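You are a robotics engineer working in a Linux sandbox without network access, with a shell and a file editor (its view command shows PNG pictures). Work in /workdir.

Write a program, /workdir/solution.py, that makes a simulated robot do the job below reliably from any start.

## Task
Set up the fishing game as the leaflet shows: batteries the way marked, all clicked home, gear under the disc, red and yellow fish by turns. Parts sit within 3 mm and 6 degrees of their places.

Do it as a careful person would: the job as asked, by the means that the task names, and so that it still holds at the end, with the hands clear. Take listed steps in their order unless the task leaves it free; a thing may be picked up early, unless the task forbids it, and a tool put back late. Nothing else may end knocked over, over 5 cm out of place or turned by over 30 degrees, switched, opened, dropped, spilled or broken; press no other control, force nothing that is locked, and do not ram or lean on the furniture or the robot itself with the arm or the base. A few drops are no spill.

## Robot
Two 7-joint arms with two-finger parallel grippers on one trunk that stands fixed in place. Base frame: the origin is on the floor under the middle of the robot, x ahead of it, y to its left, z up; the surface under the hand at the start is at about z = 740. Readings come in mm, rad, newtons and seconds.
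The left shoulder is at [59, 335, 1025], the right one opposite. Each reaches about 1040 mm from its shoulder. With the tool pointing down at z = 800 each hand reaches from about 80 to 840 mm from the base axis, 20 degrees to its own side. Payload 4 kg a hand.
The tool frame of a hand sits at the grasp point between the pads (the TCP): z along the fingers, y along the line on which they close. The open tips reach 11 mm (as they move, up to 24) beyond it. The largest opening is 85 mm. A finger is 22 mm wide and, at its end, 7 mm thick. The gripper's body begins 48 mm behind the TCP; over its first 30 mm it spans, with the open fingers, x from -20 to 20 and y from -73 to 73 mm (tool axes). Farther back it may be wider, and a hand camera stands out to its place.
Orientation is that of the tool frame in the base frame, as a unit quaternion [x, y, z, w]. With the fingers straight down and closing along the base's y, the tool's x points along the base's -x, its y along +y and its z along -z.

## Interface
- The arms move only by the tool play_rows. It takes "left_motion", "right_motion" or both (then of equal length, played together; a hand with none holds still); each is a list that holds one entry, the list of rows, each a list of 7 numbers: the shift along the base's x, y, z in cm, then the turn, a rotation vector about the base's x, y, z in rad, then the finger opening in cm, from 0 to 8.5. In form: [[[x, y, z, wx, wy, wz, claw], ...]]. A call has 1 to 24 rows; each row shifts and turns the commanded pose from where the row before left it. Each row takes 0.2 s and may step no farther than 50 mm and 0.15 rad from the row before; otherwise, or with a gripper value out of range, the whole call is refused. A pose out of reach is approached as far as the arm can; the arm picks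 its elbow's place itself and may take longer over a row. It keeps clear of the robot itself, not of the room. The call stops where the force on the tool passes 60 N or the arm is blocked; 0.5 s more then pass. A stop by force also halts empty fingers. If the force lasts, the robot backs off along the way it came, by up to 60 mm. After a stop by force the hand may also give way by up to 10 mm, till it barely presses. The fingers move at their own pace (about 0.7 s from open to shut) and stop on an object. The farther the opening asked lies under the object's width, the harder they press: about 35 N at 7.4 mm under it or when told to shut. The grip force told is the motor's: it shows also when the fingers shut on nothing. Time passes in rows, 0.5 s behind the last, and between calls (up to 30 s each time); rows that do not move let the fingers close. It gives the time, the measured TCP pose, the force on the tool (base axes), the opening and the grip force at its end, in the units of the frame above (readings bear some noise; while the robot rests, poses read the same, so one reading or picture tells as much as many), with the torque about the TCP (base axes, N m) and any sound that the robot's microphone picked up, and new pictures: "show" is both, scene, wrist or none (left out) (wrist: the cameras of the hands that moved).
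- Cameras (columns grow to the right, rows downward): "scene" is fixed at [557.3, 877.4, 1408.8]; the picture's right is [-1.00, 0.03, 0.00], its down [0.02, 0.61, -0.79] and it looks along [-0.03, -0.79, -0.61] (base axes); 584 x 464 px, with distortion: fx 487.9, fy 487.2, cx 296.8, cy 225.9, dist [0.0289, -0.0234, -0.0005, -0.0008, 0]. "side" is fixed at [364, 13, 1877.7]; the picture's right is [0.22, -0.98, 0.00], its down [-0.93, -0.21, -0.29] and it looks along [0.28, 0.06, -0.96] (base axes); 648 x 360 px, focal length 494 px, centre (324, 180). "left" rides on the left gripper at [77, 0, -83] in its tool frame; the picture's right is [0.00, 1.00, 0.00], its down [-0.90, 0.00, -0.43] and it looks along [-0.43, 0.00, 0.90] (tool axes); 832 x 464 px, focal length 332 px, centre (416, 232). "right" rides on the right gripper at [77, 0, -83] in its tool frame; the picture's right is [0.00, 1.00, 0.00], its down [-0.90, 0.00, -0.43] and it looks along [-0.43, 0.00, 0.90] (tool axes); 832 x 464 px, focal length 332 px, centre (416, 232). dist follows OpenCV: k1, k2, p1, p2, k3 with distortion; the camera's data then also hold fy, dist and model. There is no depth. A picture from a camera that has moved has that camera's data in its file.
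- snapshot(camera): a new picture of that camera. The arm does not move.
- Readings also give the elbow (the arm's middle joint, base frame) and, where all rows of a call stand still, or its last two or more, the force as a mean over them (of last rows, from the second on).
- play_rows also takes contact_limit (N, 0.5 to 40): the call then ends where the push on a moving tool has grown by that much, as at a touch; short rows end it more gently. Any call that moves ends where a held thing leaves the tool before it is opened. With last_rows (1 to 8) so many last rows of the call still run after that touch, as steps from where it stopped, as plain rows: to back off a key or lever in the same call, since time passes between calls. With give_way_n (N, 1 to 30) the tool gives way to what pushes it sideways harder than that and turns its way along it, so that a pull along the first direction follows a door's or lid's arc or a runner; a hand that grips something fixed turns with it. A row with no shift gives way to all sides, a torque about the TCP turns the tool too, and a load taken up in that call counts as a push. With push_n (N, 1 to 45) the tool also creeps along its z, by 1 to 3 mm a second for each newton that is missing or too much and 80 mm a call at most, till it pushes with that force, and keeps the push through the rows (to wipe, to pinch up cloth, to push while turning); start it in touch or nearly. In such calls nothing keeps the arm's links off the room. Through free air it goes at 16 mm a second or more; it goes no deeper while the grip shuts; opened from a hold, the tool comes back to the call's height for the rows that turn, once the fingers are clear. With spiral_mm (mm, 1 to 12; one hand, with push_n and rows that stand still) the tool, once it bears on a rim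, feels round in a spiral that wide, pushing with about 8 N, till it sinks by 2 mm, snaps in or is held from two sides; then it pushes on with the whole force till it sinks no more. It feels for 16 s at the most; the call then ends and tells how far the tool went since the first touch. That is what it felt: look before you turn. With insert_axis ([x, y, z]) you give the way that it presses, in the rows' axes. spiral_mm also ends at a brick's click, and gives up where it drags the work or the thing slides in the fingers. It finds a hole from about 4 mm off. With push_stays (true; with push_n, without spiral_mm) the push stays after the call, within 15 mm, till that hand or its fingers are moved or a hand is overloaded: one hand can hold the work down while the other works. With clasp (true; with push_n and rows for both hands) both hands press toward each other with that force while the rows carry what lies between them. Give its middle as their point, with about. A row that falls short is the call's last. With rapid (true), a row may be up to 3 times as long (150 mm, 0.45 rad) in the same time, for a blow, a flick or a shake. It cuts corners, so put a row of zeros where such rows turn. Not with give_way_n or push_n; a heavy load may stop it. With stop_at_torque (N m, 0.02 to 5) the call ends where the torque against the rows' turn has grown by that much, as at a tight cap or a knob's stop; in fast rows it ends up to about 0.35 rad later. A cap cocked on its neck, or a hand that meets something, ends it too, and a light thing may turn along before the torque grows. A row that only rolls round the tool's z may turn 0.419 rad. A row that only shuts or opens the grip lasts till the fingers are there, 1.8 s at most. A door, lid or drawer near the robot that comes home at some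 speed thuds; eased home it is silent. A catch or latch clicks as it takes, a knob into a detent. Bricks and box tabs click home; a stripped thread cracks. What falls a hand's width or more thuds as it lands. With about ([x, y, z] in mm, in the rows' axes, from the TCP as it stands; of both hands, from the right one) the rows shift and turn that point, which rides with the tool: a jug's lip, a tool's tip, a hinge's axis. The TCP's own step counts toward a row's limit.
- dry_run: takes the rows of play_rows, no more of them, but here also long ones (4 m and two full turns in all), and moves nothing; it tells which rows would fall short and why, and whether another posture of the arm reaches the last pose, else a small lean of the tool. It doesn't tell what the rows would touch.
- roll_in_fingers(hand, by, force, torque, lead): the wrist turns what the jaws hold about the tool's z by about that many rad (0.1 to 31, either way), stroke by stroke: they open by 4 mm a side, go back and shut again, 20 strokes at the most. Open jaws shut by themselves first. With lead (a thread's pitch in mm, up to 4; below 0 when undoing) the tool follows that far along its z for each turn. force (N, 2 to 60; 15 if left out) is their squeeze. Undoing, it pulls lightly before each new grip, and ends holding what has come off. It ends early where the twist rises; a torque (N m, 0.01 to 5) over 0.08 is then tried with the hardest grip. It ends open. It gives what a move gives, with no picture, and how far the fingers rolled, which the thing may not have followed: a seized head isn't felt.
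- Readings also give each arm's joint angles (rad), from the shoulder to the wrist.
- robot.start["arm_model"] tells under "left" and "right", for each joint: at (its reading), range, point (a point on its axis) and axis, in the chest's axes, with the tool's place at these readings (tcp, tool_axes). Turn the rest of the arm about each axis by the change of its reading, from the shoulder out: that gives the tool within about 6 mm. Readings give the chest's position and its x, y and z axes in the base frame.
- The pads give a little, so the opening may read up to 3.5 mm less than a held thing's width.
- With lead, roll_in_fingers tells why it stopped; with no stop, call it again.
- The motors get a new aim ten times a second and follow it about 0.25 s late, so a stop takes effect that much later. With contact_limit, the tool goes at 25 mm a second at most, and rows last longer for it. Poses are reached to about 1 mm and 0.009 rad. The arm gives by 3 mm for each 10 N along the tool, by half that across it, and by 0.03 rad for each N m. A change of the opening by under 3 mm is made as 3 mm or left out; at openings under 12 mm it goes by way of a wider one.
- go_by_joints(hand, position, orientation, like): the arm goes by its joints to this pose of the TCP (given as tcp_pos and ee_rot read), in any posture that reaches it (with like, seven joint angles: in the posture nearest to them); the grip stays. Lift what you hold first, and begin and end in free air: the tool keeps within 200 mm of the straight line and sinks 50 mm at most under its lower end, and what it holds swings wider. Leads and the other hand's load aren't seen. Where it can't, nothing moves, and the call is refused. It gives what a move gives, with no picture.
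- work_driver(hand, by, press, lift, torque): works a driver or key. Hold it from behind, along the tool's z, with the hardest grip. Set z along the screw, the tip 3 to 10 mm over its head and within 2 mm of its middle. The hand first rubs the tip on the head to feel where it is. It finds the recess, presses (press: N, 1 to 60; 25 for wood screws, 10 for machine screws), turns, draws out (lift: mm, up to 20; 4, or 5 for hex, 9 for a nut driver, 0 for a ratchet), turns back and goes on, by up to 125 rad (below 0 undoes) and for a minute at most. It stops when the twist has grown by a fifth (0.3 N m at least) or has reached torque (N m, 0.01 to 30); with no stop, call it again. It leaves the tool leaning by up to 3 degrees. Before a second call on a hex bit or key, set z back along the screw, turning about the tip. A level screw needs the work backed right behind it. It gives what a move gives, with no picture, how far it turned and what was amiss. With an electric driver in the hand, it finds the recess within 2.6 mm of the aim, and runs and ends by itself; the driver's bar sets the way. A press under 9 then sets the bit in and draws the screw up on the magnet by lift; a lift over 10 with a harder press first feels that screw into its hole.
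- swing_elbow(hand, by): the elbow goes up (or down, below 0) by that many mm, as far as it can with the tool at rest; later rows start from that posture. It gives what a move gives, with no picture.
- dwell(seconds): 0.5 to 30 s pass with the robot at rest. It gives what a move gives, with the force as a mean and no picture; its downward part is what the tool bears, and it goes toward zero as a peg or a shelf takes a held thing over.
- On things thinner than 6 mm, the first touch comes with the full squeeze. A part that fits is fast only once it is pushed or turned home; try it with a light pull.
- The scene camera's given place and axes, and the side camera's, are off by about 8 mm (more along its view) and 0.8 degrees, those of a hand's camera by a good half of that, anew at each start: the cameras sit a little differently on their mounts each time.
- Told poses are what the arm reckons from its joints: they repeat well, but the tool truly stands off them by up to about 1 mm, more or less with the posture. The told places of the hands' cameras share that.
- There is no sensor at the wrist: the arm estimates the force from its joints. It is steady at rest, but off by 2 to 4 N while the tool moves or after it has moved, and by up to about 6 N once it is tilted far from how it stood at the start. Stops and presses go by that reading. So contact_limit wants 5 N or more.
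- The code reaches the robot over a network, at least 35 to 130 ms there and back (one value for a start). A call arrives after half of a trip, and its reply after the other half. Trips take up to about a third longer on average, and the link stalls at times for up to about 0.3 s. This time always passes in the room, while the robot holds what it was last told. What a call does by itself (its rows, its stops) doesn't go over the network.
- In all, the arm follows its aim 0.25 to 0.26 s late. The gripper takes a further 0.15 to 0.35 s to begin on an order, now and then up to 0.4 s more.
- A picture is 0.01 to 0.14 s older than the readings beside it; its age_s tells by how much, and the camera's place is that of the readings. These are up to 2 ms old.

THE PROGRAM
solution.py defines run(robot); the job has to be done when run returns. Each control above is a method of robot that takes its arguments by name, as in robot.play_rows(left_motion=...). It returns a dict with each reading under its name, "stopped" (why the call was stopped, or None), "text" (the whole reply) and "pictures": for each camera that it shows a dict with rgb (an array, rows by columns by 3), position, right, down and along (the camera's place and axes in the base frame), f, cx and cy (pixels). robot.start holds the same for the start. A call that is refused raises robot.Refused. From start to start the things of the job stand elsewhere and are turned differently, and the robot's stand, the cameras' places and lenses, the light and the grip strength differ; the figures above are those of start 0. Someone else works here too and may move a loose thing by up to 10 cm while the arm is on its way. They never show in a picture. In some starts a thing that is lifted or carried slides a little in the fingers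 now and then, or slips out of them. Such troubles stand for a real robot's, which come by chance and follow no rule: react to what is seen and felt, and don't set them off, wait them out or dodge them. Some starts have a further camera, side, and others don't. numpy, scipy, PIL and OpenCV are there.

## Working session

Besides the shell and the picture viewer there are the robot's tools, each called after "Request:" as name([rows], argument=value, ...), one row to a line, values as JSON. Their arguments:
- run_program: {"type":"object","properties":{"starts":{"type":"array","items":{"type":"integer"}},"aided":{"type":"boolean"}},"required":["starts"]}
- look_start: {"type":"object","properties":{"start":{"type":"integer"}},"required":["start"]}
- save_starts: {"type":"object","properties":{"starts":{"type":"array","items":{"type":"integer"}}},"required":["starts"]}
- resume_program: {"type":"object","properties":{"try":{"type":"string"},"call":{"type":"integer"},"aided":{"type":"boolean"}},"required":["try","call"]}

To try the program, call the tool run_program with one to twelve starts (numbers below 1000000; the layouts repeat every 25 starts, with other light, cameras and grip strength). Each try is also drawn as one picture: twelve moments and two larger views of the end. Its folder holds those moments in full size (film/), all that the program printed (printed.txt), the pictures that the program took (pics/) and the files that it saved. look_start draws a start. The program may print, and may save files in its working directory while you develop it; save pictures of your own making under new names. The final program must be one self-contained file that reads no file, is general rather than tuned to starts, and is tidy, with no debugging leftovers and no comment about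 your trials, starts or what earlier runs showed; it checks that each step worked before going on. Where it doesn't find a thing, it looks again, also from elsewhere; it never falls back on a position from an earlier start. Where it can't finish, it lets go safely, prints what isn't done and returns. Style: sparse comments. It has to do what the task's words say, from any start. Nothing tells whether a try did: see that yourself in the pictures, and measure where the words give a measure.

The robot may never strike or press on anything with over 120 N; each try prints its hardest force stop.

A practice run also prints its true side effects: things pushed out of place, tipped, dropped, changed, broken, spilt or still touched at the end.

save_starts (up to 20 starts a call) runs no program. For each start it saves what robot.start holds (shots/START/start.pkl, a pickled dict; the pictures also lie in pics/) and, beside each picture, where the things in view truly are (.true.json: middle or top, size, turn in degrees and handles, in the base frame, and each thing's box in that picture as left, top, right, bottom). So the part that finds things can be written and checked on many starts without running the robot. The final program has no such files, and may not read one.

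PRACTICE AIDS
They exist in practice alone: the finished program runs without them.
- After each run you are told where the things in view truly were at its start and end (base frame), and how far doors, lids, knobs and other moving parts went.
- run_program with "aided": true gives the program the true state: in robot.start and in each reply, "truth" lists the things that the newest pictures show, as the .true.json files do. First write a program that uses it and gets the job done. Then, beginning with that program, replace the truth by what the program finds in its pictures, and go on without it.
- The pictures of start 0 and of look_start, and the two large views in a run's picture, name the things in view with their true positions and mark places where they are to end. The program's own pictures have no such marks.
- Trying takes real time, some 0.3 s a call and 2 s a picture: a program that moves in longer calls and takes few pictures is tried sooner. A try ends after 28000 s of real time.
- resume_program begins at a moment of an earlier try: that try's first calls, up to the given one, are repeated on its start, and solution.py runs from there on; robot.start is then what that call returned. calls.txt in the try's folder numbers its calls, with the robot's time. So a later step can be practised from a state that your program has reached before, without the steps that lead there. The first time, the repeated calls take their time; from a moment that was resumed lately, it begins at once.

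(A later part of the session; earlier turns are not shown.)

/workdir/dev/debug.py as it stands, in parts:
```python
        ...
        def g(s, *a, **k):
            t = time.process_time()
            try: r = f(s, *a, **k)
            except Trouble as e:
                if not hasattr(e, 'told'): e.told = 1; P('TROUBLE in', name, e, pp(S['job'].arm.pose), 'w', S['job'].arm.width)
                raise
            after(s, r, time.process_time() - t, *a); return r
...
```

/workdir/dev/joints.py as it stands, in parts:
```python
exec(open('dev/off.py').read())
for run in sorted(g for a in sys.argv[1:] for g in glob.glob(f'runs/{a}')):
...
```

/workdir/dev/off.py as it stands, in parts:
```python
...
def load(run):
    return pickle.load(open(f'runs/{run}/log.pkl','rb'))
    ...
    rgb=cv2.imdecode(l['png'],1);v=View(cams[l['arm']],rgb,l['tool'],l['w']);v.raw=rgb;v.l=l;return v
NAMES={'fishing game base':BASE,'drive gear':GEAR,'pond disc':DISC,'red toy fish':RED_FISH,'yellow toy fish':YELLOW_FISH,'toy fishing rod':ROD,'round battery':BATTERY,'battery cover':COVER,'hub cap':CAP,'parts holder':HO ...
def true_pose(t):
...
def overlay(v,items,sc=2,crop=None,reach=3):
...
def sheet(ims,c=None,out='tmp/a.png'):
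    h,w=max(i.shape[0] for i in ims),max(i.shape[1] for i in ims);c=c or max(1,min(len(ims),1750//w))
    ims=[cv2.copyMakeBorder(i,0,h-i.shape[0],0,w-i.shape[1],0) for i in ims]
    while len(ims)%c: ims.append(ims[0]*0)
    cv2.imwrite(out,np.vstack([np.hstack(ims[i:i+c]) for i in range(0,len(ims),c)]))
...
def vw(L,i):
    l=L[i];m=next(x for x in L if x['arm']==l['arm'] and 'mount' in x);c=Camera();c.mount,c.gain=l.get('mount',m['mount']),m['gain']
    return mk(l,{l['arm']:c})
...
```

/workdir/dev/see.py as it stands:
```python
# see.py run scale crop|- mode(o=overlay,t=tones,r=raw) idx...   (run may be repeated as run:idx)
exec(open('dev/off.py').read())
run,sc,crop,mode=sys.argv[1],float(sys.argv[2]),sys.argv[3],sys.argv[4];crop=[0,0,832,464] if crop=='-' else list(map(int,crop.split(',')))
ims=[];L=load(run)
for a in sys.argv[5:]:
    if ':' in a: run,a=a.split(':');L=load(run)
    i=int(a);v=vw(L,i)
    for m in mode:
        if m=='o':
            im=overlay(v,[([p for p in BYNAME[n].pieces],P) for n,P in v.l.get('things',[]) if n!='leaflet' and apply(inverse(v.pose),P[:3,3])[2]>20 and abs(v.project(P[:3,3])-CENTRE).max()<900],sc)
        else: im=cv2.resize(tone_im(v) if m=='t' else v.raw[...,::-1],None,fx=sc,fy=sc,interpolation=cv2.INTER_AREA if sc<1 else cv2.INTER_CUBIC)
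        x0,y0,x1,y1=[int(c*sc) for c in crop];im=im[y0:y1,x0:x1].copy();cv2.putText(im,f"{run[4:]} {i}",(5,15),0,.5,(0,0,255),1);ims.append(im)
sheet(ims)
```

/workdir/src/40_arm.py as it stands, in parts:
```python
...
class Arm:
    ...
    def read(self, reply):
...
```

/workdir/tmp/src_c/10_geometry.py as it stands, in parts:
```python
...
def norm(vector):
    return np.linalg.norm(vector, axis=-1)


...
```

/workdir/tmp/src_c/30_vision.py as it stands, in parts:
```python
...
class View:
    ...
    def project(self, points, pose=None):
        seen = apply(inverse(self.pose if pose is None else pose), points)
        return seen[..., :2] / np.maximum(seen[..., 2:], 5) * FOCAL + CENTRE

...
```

View /workdir/tmp/a.png

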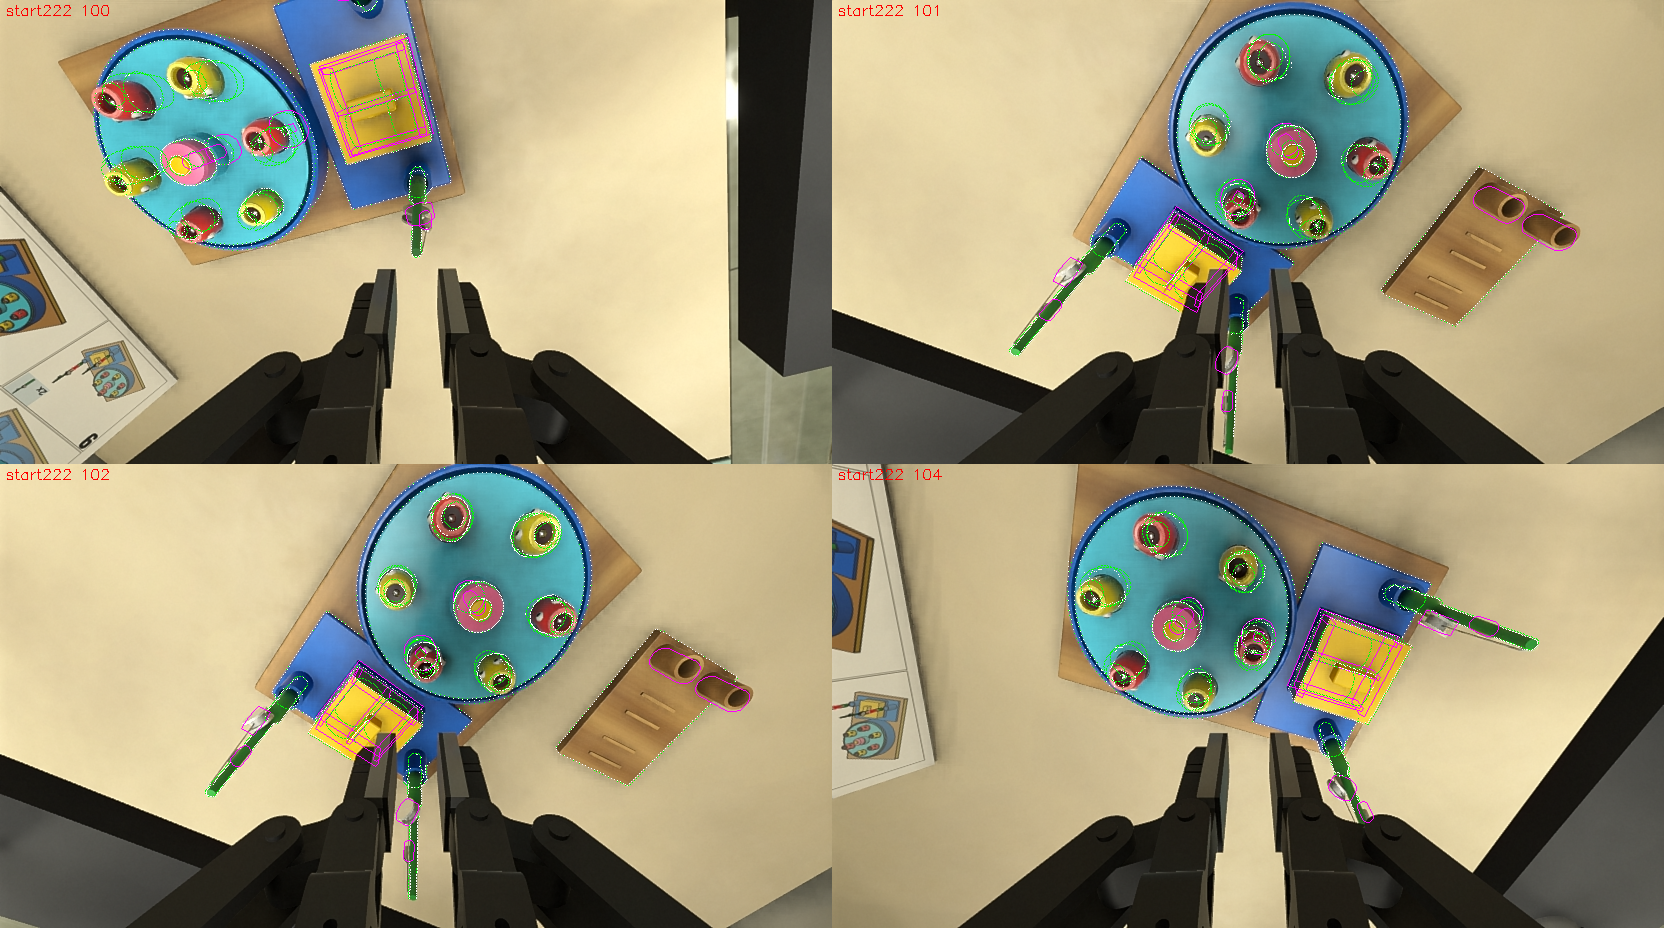

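```bash
cd /workdir && cat > tmp/t.py <<'EOF'
exec(open('dev/off.py').read())
L=load('017_start302');ims=[]
for i in range(13,297):
    T=[t for t in L[i]['truth'] if t['name']=='round battery' and norm(np.subtract(t['centre'][:2],(692,-199)))>5 and t['centre'][2]<770]
    if T and len(ims)<10:
        v=vw(L,i);uv=v.project(np.array(T[0]['centre']));print(i,T[0]['centre'],T[0]['tilt'],uv.round(),v.tool[:3,3].round())
        ims.append(overlay(v,[],3,(*uv,100,100)))
sheet(ims[:10],5)
print([L[i]['tool'][:3,3].round().tolist() for i in range(27,46)])
EOF
python tmp/t.py; grep -c "scene.*-base" runs/01[4-7]*/out.txt | tr '\n' ' '
```

```text
13 [629.0, -462.0, 753.0] 0 [430. 297.] [ 629. -462.  773.]
14 [645.0, -465.0, 763.0] 91 [473. 134.] [ 617. -424.  940.]
15 [644.0, -464.0, 765.0] 92 [472. 136.] [ 617. -424.  924.]
16 [642.0, -463.0, 763.0] 91 [442. 232.] [ 618. -424.  924.]
17 [642.0, -463.0, 764.0] 87 [360. 161.] [ 617. -425.  900.]
18 [635.0, -460.0, 765.0] 91 [487. 352.] [ 694. -199.  931.]
19 [633.0, -459.0, 763.0] 89 [502. 450.] [ 694. -199.  829.]
20 [630.0, -458.0, 763.0] 91 [516. 526.] [ 694. -199.  773.]
21 [629.0, -457.0, 763.0] 90 [514. 526.] [ 694. -199.  774.]
22 [627.0, -456.0, 763.0] 88 [640. 269.] [ 694. -199.  990.]
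[[542.0, -183.0, 990.0], [542.0, -183.0, 990.0], [542.0, -183.0, 990.0], [420.0, -139.0, 990.0], [720.0, -139.0, 990.0], [420.0, -429.0, 990.0], [721.0, -429.0, 990.0], [420.0, 142.0, 989.0], [720.0, 139.0, 991.0], [419.0, 430.0, 991.0], [720.0, 430.0, 990.0], [421.0, -139.0, 990.0], [720.0, -139.0, 991.0], [420.0, -429.0, 991.0], [721.0, -429.0, 990.0], [421.0, 140.0, 991.0], [721.0, 140.0, 991.0], [420.0, 429.0, 992.0], [721.0, 429.0, 992.0]]
runs/014_start200/out.txt:0 runs/014_start201/out.txt:0 runs/014_start203/out.txt:0 runs/014_start210/out.txt:0 runs/014_start212/out.txt:0 runs/014_start213/out.txt:0 runs/014_start214/out.txt:0 runs/014_start222/out.txt:0 runs/015_start200/out.txt:0 runs/016_start107/out.txt:0 runs/016_start222/out.txt:0 runs/017_start302/out.txt:3 runs/017_start305/out.txt:0 runs/017_start309/out.txt:0 
```

View /workdir/tmp/a.png

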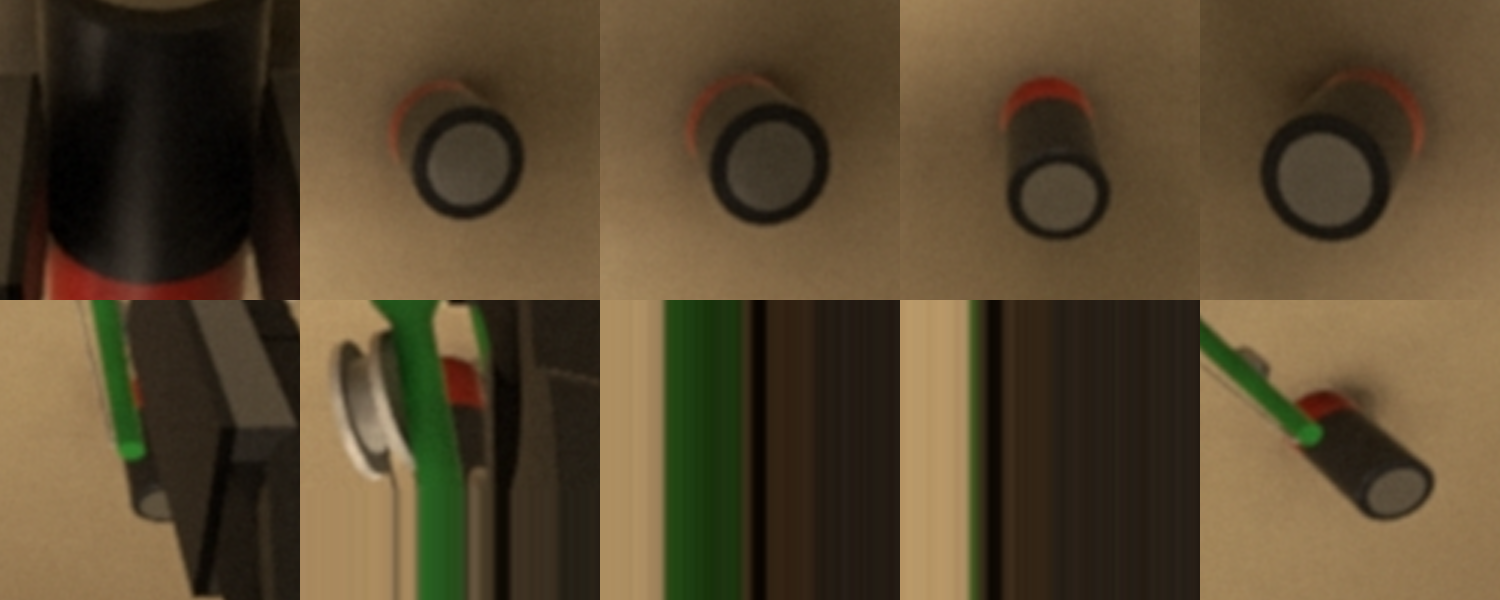

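```bash
cd /workdir && sed -n '/HUNT cover \[ 582/,/GAVE UP the cover/p' runs/017_start309/out.txt | grep -v "   held\|lined" | sed 's/TRUE//; s/yaw /y/g; s/tilt /t/g' | cut -c1-215 | awk '!/plan/{print; next} {p=$0; print p}' | awk '/plan/{last=$0; next} {if(last) print last; last=""; print}'; python dev/see.py 017_start309 0.7 - o 40 42 44 49 51 53 60 73 76
```

```text
242s p40 c87   HUNT cover [ 582. -192.  926.] (22s) 0.98 askew True [ 557.  -273.2  771.7] y173 t3  d[  0.3   0.6 -15.3] y-7.0 t3
300s p42 c93   plan cover 39.2 (10.1s) left w 70 [ 555.  -272.5  767.9] y173 t40 -> TABLE [370.4 168.1 775. ] y45 t50 | thing [ 557.1 -273.1  772.3] y173 t4  d[  0.2   1.2 -14.7] y-7.0 t3
320s p44 c98  took w 69.9
338s p47 c107  put cover short 0.6  d[ 9.8 10.6 -0.2] y46.0 t90
338s p47 c107   plan cover 10.7 (2.6s) left w 70 [379.6 178.4 781.4] y47 t50 -> TABLE [377.8 169.4 757.7] y75 t40 | thing [367.5 165.6 772.8] y47 t90  d[ 9.8 10.6 -0.2] y46.0 t90
349s p48 c109    swing_elbow [ -7.  49.  -7.  99. -30.  73. 154.]
349s p48 c109   plan cover 10.3 (2.8s) left w 70 [378.5 176.6 781.4] y46 t50 -> TABLE [377.8 169.4 757.6] y75 t40 | thing [366.2 163.9 772.7] y46 t90  d[ 8.7  8.9 -0.3] y46.0 t90
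360s p50 c114  took w 69.9
367s p51 c116    swing_elbow [ 58.  45.   7. 107.  31.  59.  29.]
393s p56 c129  put cover short 2.0  d[-0.3 13.9 -0.3] y90.0 t90
413s p59 c133   plan cover 36.2 (8.3s) left w 70 [720.5 123.7 781.7] y89 t10 -> TABLE [720.   99.5 782.1] y90 t10 | thing [720.4 110.  772.4] y89 t90  d[-0.4 14.  -0.6] y90.0 t90
431s p61 c138  took w 69.9
447s p64 c146  put cover short -0.6  d[-0.2 13.3 -0.5] y90.0 t90
452s p65 c147   plan cover 9.7 (2.4s) left w 70 [720.5 102.5 781.1] y90 t50 -> TABLE [377.8 169.4 757.6] y75 t40 | thing [720.5  84.8 772.5] y90 t90  d[-0.5 12.8 -0.5] y90.0 t90
464s p67 c152  took w 69.9
496s p73 c166    scene -cover[706. 118. 773.] +cover[708.  73. 758.]t0
496s p73 c166  put cover short 0.4  d[ 0.7 43.8 15.2] y89.0 t180
507s p75 c169   plan cover 1.1 (0.1s) left w 14 [708.4  70.9 799.7] y179 t13 -> seat [608.  -57.4 818.5] y167 t18 | thing [706.3  78.3 749.5] y-1 t11  d[3.7 1.6 9.2] y89.0 t180
515s p76 c173 TROUBLE in take the fingers did not close on the cover [708.7  70.5 799.7] y179 t13 w 27.3
536s p80 c179   HUNT cover [709.  75. 771.] (23s) 0.93 askew True [705.4  73.7 772.4] y90 t1  d[ 0.4 -0.  -3.6] y89.0 t180
580s p81 c183   plan cover 38.5 (9.7s) right w 70 [705.9  72.2 768.5] y-91 t40 -> TABLE [720.   90.1 775.1] y90 t49 | thing [705.9  74.6 772.9] y89 t2  d[ 1.2  0.3 -3.1] y89.0 t180
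598s p83 c188  took w 69.9
619s p86 c197  put cover short -0.2  d[0.9 1.2 0.1] y-102.0 t90
634s p87 c200   plan cover 9.8 (2.4s) left w 70 [720.  100.6 781.3] y90 t50 -> TABLE [377.8 169.4 757.7] y75 t40 | thing [720.   83.  772.7] y-90 t90  d[ 0.  -0.  -0.3] y-102.0 t90
646s p89 c205  took w 69.9
663s p92 c213  put cover short 2.4  d[-2.8 -5.1 -0. ] y75.0 t0
663s p92 c213 TROUBLE GAVE UP the cover could not be fitted
```

View /workdir/tmp/a.png

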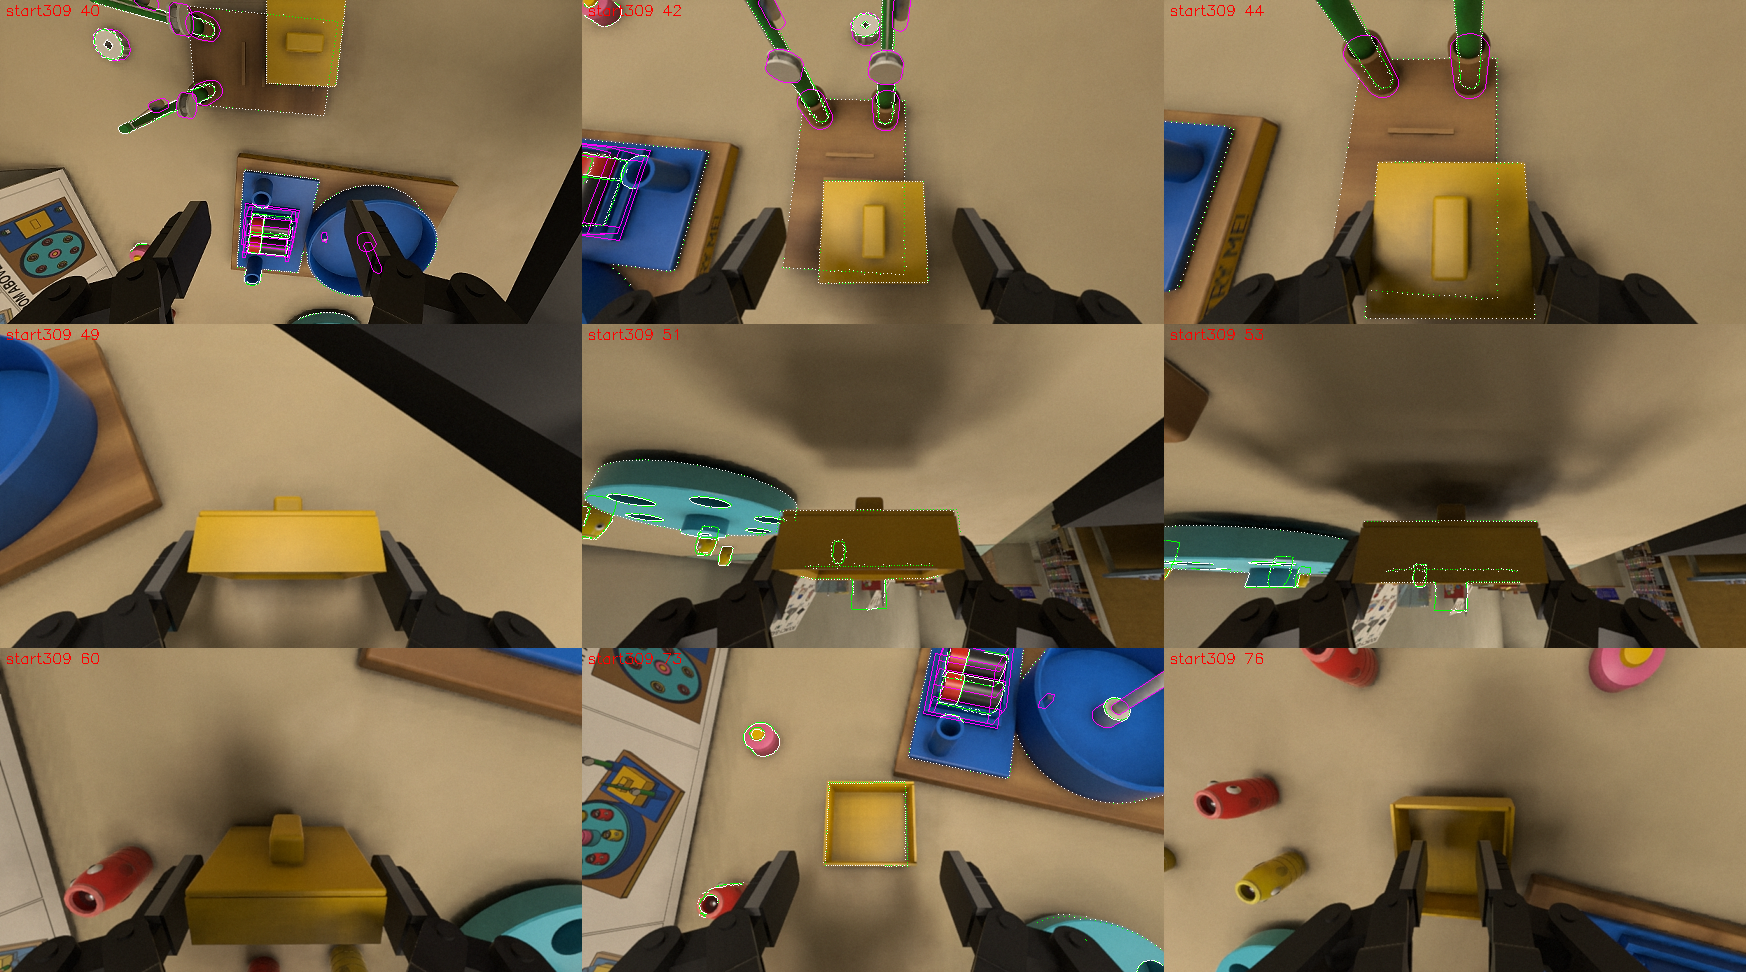

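```bash
cd /workdir && cat > dev/story.sh <<'EOF'
#!/bin/bash
# story.sh run 'from' 'to'
sed -n "/$2/,/$3/p" runs/$1/out.txt | grep -v "   held\|lined\|swing_elbow" | sed 's/TRUE//; s/yaw /y/g; s/tilt /t/g; s/\.[0-9]\([] ]\)/\1/g; s/  */ /g' | cut -c1-200 | awk '/ plan /{last=$0; n++; next} {if(last) print n"x", last; last=""; n=0; print}' | head -${4:-40}
EOF
chmod +x dev/story.sh; dev/story.sh 017_start309 'HUNT red fish .536' 'GAVE UP the red'; echo; dev/story.sh 017_start305 'INJECT rod' 'does not go in' 14;  python dev/see.py 017_start309 0.7 - o 174 176 178 017_start305:24 017_start305:22 017_start305:145 017_start305:144 017_start305:147 017_start305:149
```

```text
962s p144 c336 HUNT red fish [536. 244. 810.] (0s) [0 1. ] askew False [525 296 751] y-150 t88 d[-1 -0 0. ] y123 t90
2x 966s p145 c337 plan red fish 0 (0.1s) left w 24 [739 221 782] y-87 t0 -> seat [538 -40 817. ] y-178 t0 | thing [739 221 740. ] y78 t0 d[0 0 0. ] y76 t0
975s p147 c342 took w 24.4
994s p150 c350 put red fish short -0 d[ 0 0 -0] y-10 t0
994s p150 c350 in_place True red fish (1, True, 1.4)
994s p150 c350 DONE red fish cpu 8
3x 1002s p152 c353 plan red fish 0 (0.1s) left w 24 [816 135 783] y140 t20 -> seat [469 26 818] y91 t20 | thing [819. 133 740. ] y35 t0 d[ 0. 0 -0. ] y35 t0
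1011s p154 c358 took w 23.9
1029s p157 c366 put red fish short -1 d[-0 1 -0] y-13 t0
1029s p157 c366 in_place True red fish (1, True, 0.3)
1029s p157 c366 DONE red fish cpu 3
2x 1035s p158 c367 plan red fish 7 (1.6s) left w 24 [504 277 770] y34 t33 -> TABLE [552. 134 770] y60 t58 | thing [526. 298. 751] y-148 t88 d[-0 0 0] y123 t90
1046s p160 c372 took w 24.4
1065s p163 c381 put red fish short 0 d[-0 0 -0. ] y-163 t0
3x 1072s p165 c384 plan red fish 0 (0.1s) left w 24 [542 119 782. ] y63 t0 -> seat [449 -67 816] y-148 t0 | thing [542 119 740. ] y-162 t0 d[-0 0 -0. ] y-163 t0
1082s p167 c389 took w 24.4
1082s p167 c389 INJECT red fish
1090s p167 c392 TROUBLE in line_up the red fish has slipped out of the fingers [450 -68 882] y-148 t0 w 15.1
1096s p168 c395 scene +red fish[459. -53. 810.]t0
1114s p171 c399 in_place False red fish (4, True, 13.3)
1119s p172 c400 scene +red fish[459. -52. 810.]t0
1132s p174 c403 HUNT red fish [448. -67. 795.] (7s) 0.79 askew False [460 -52 830. ] y-70 t4 d[-1 0 0. ] y-27 t0
3x 1171s p176 c406 plan red fish 37 (11.6s) left w 24 [451 -63 821] y-132 t50 -> TABLE [542 130 763] y-90 t39 | thing [459 -53 830. ] y-72 t3 d[-1 -1 0. ] y-27 t0
1192s p178 c411 took w 23.9
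1210s p181 c420 put red fish short 3 d[-0 -2 -0. ] y0 t90
3x 1239s p183 c423 plan red fish 33 (11.1s) left w 24 [543 112 770] y-89 t0 -> TABLE [542 114 770] y-90 t0 | thing [543 136 751] y-89 t88 d[ 0 -1 0] y0 t90
1260s p185 c428 took w 23.9
1272s p187 c435 put red fish short -0 d[ 0 -2 0] y0 t90
1x 1272s p187 c435 plan red fish 33 (10.6s) left w 24 [543 114 770] y-89 t0 -> TABLE [542 114 770] y-90 t0 | thing [543 138 751] y90 t88 d[ 0 -2 0] y0 t90
1291s p189 c440 took w 23.9
1302s p191 c447 put red fish short 0 d[ 0 -1 0] y-3 t90
1x 1302s p191 c447 plan red fish 33 (11.2s) left w 24 [542 116. 770] y-88 t0 -> TABLE [542 114 770] y-90 t0 | thing [541 139 751] y91 t88 d[ 0 -1 0] y-3 t90
1322s p193 c452 took w 23.9
1334s p195 c459 put red fish short 0 d[ 0 -1 0] y-1 t90
1x 1334s p195 c459 plan red fish 33 (10.5s) left w 24 [542 115 770] y-91 t0 -> TABLE [542 114 770] y-90 t0 | thing [543. 139 751] y88 t88 d[ 0 -1 0] y-1 t90
1353s p197 c464 took w 24.4
1365s p199 c471 put red fish short -0 d[ 0 -3 0] y0 t90
1365s p199 c471 TROUBLE GAVE UP the red fish could not be fitted

862s p141 c314 INJECT rod
866s p141 c316 TROUBLE in line_up the rod has slipped out of the fingers [ 680 -253 1046] y-94 t0 w 0.0
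871s p142 c318 scene +rod[ 675. -285. 820.]t0
888s p145 c322 HUNT rod [ 680. -255. 978.] (12s)
1x 888s p145 c322 plan rod 0 (0.3s) right w 5 [ 672 -340 903] y-151 t1 -> seat [ 692 -179 898] y153 t3 | thing [ 676. -334 765. ] y-31 t3 d[ 4 -3 14] y-94 t0
907s p146 c323 scene +rod[ 676. -280. 820.]t0
1x 907s p146 c323 plan rod 0 (0.2s) right w 5 [ 664 -339 903] y-149 t0 -> seat [ 692 -179. 898] y168 t3 | thing [ 669 -335 765. ] y-44 t3 d[-2 -3 14] y-94 t0
916s p148 c328 took w 4.8
985s p160 c355 TROUBLE in put the rod does not go in [ 687 -181 935] y-157 t3 w 5.3
1141s p187 c409 INJECT rod
1146s p187 c411 TROUBLE in line_up the rod has slipped out of the fingers [394 -36 829] y-17 t21 w 3.7
1150s p188 c413 scene +rod[ 674. -278. 820.]t0 +rod[344. 18. 746.]t90
1169s p191 c417 HUNT rod [375. -27. 813.] (0s) [0 0] askew False [412 1 748] y167 t90 d[-0 -2 0] y76 t90
2x 1179s p192 c419 plan rod 4 (0.3s) right w 11 [356 15 769] y-14 t30 -> seat [ 575. -206 812] y-66 t60 | thing [408 3 748. ] y166 t90 d[-4 -0 0. ] y76 t90
```

View /workdir/tmp/a.png

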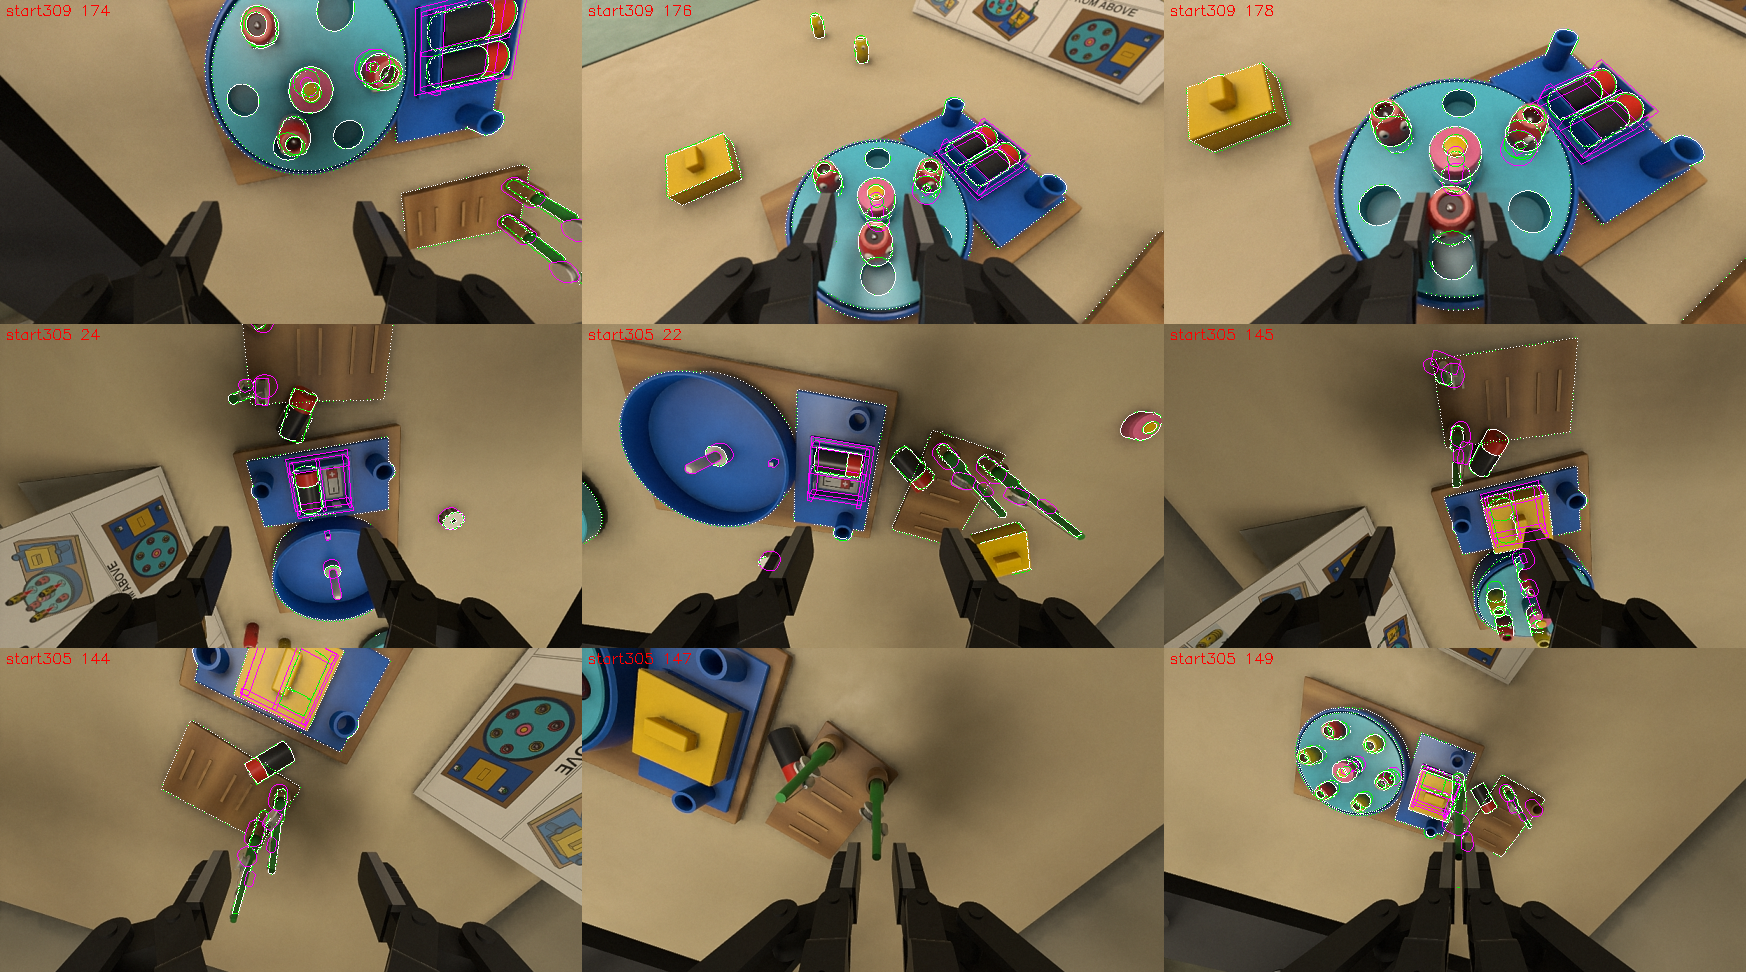

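```bash
cd /workdir && cat > dev/moved.py <<'EOF'
exec(open('dev/off.py').read())
for run in sorted(g[5:] for a in sys.argv[1:] for g in glob.glob(f'runs/{a}')):
    try: L=load(run)
    except: continue
    seen=[];o=[]
    for i,l in enumerate(L):
        for t in l['truth'] or []:
            c=np.array(t['centre'])
            if t['name'] not in NAMES and 'leaflet' not in t['name'] or t['foot_top_z'][0]>752: continue
            if not any(n==t['name'] and norm(c-p)<6 for n,p in seen):
                if i>9 and norm(l['tool'][:3,3]-c)>50 and any(n==t['name'] for n,p in seen): o.append(f"p{i} {t['name']} {c.astype(int).tolist()} from {min((p for n,p in seen if n==t['name']),key=lambda p:norm(p-c)).astype(int).tolist()}")
                seen.append((t['name'],c))
    if o: print(run,o[:3])
EOF
python dev/moved.py '01[0-46]*'
```

```text
010_start11 ['p71 red toy fish [486, 70, 760] from [700, 119, 760]', 'p83 red toy fish [488, 76, 760] from [486, 70, 760]']
010_start2 ['p46 pond disc [558, 162, 760] from [574, 152, 760]', 'p91 red toy fish [526, 119, 760] from [722, 60, 760]']
010_start4 ['p81 red toy fish [496, 74, 760] from [651, 269, 760]']
010_start5 ['p69 red toy fish [455, -14, 760] from [673, 216, 760]']
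010_start6 ['p10 round battery [824, -362, 753] from [818, -299, 753]', 'p66 red toy fish [586, 159, 760] from [759, 192, 760]']
010_start9 ['p38 pond disc [530, 167, 760] from [545, 223, 760]', 'p55 pond disc [529, 177, 760] from [530, 167, 760]']
011_start107 ['p50 hub cap [517, -135, 749] from [460, -168, 749]', 'p80 red toy fish [464, -3, 760] from [753, 235, 760]']
011_start112 ['p71 red toy fish [455, 0, 760] from [816, 130, 760]', 'p111 yellow toy fish [455, 15, 760] from [751, 107, 760]', 'p126 yellow toy fish [459, 5, 760] from [455, 15, 760]']
011_start114 ['p90 pond disc [647, 5, 760] from [646, 4, 774]']
011_start115 ['p90 yellow toy fish [553, 103, 760] from [598, 298, 760]']
011_start116 ['p95 yellow toy fish [518, 45, 760] from [667, 222, 760]', 'p112 yellow toy fish [529, 42, 760] from [518, 45, 760]']
011_start118 ['p24 round battery [455, 117, 753] from [455, 117, 763]']
013_start107 ['p55 red toy fish [597, 344, 760] from [771, 387, 760]', 'p96 toy fishing rod [571, -132, 748] from [695, -203, 820]']
014_start200 ['p24 round battery [455, -15, 753] from [717, -345, 753]']
014_start201 ['p37 drive gear [745, -236, 745] from [779, -278, 745]']
014_start203 ['p18 round battery [619, 76, 753] from [650, -12, 753]']
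014_start214 ['p10 round battery [744, -122, 753] from [704, -182, 753]', 'p11 round battery [760, -99, 753] from [744, -122, 753]']
014_start222 ['p92 toy fishing rod [402, -23, 747] from [664, -199, 820]']
```

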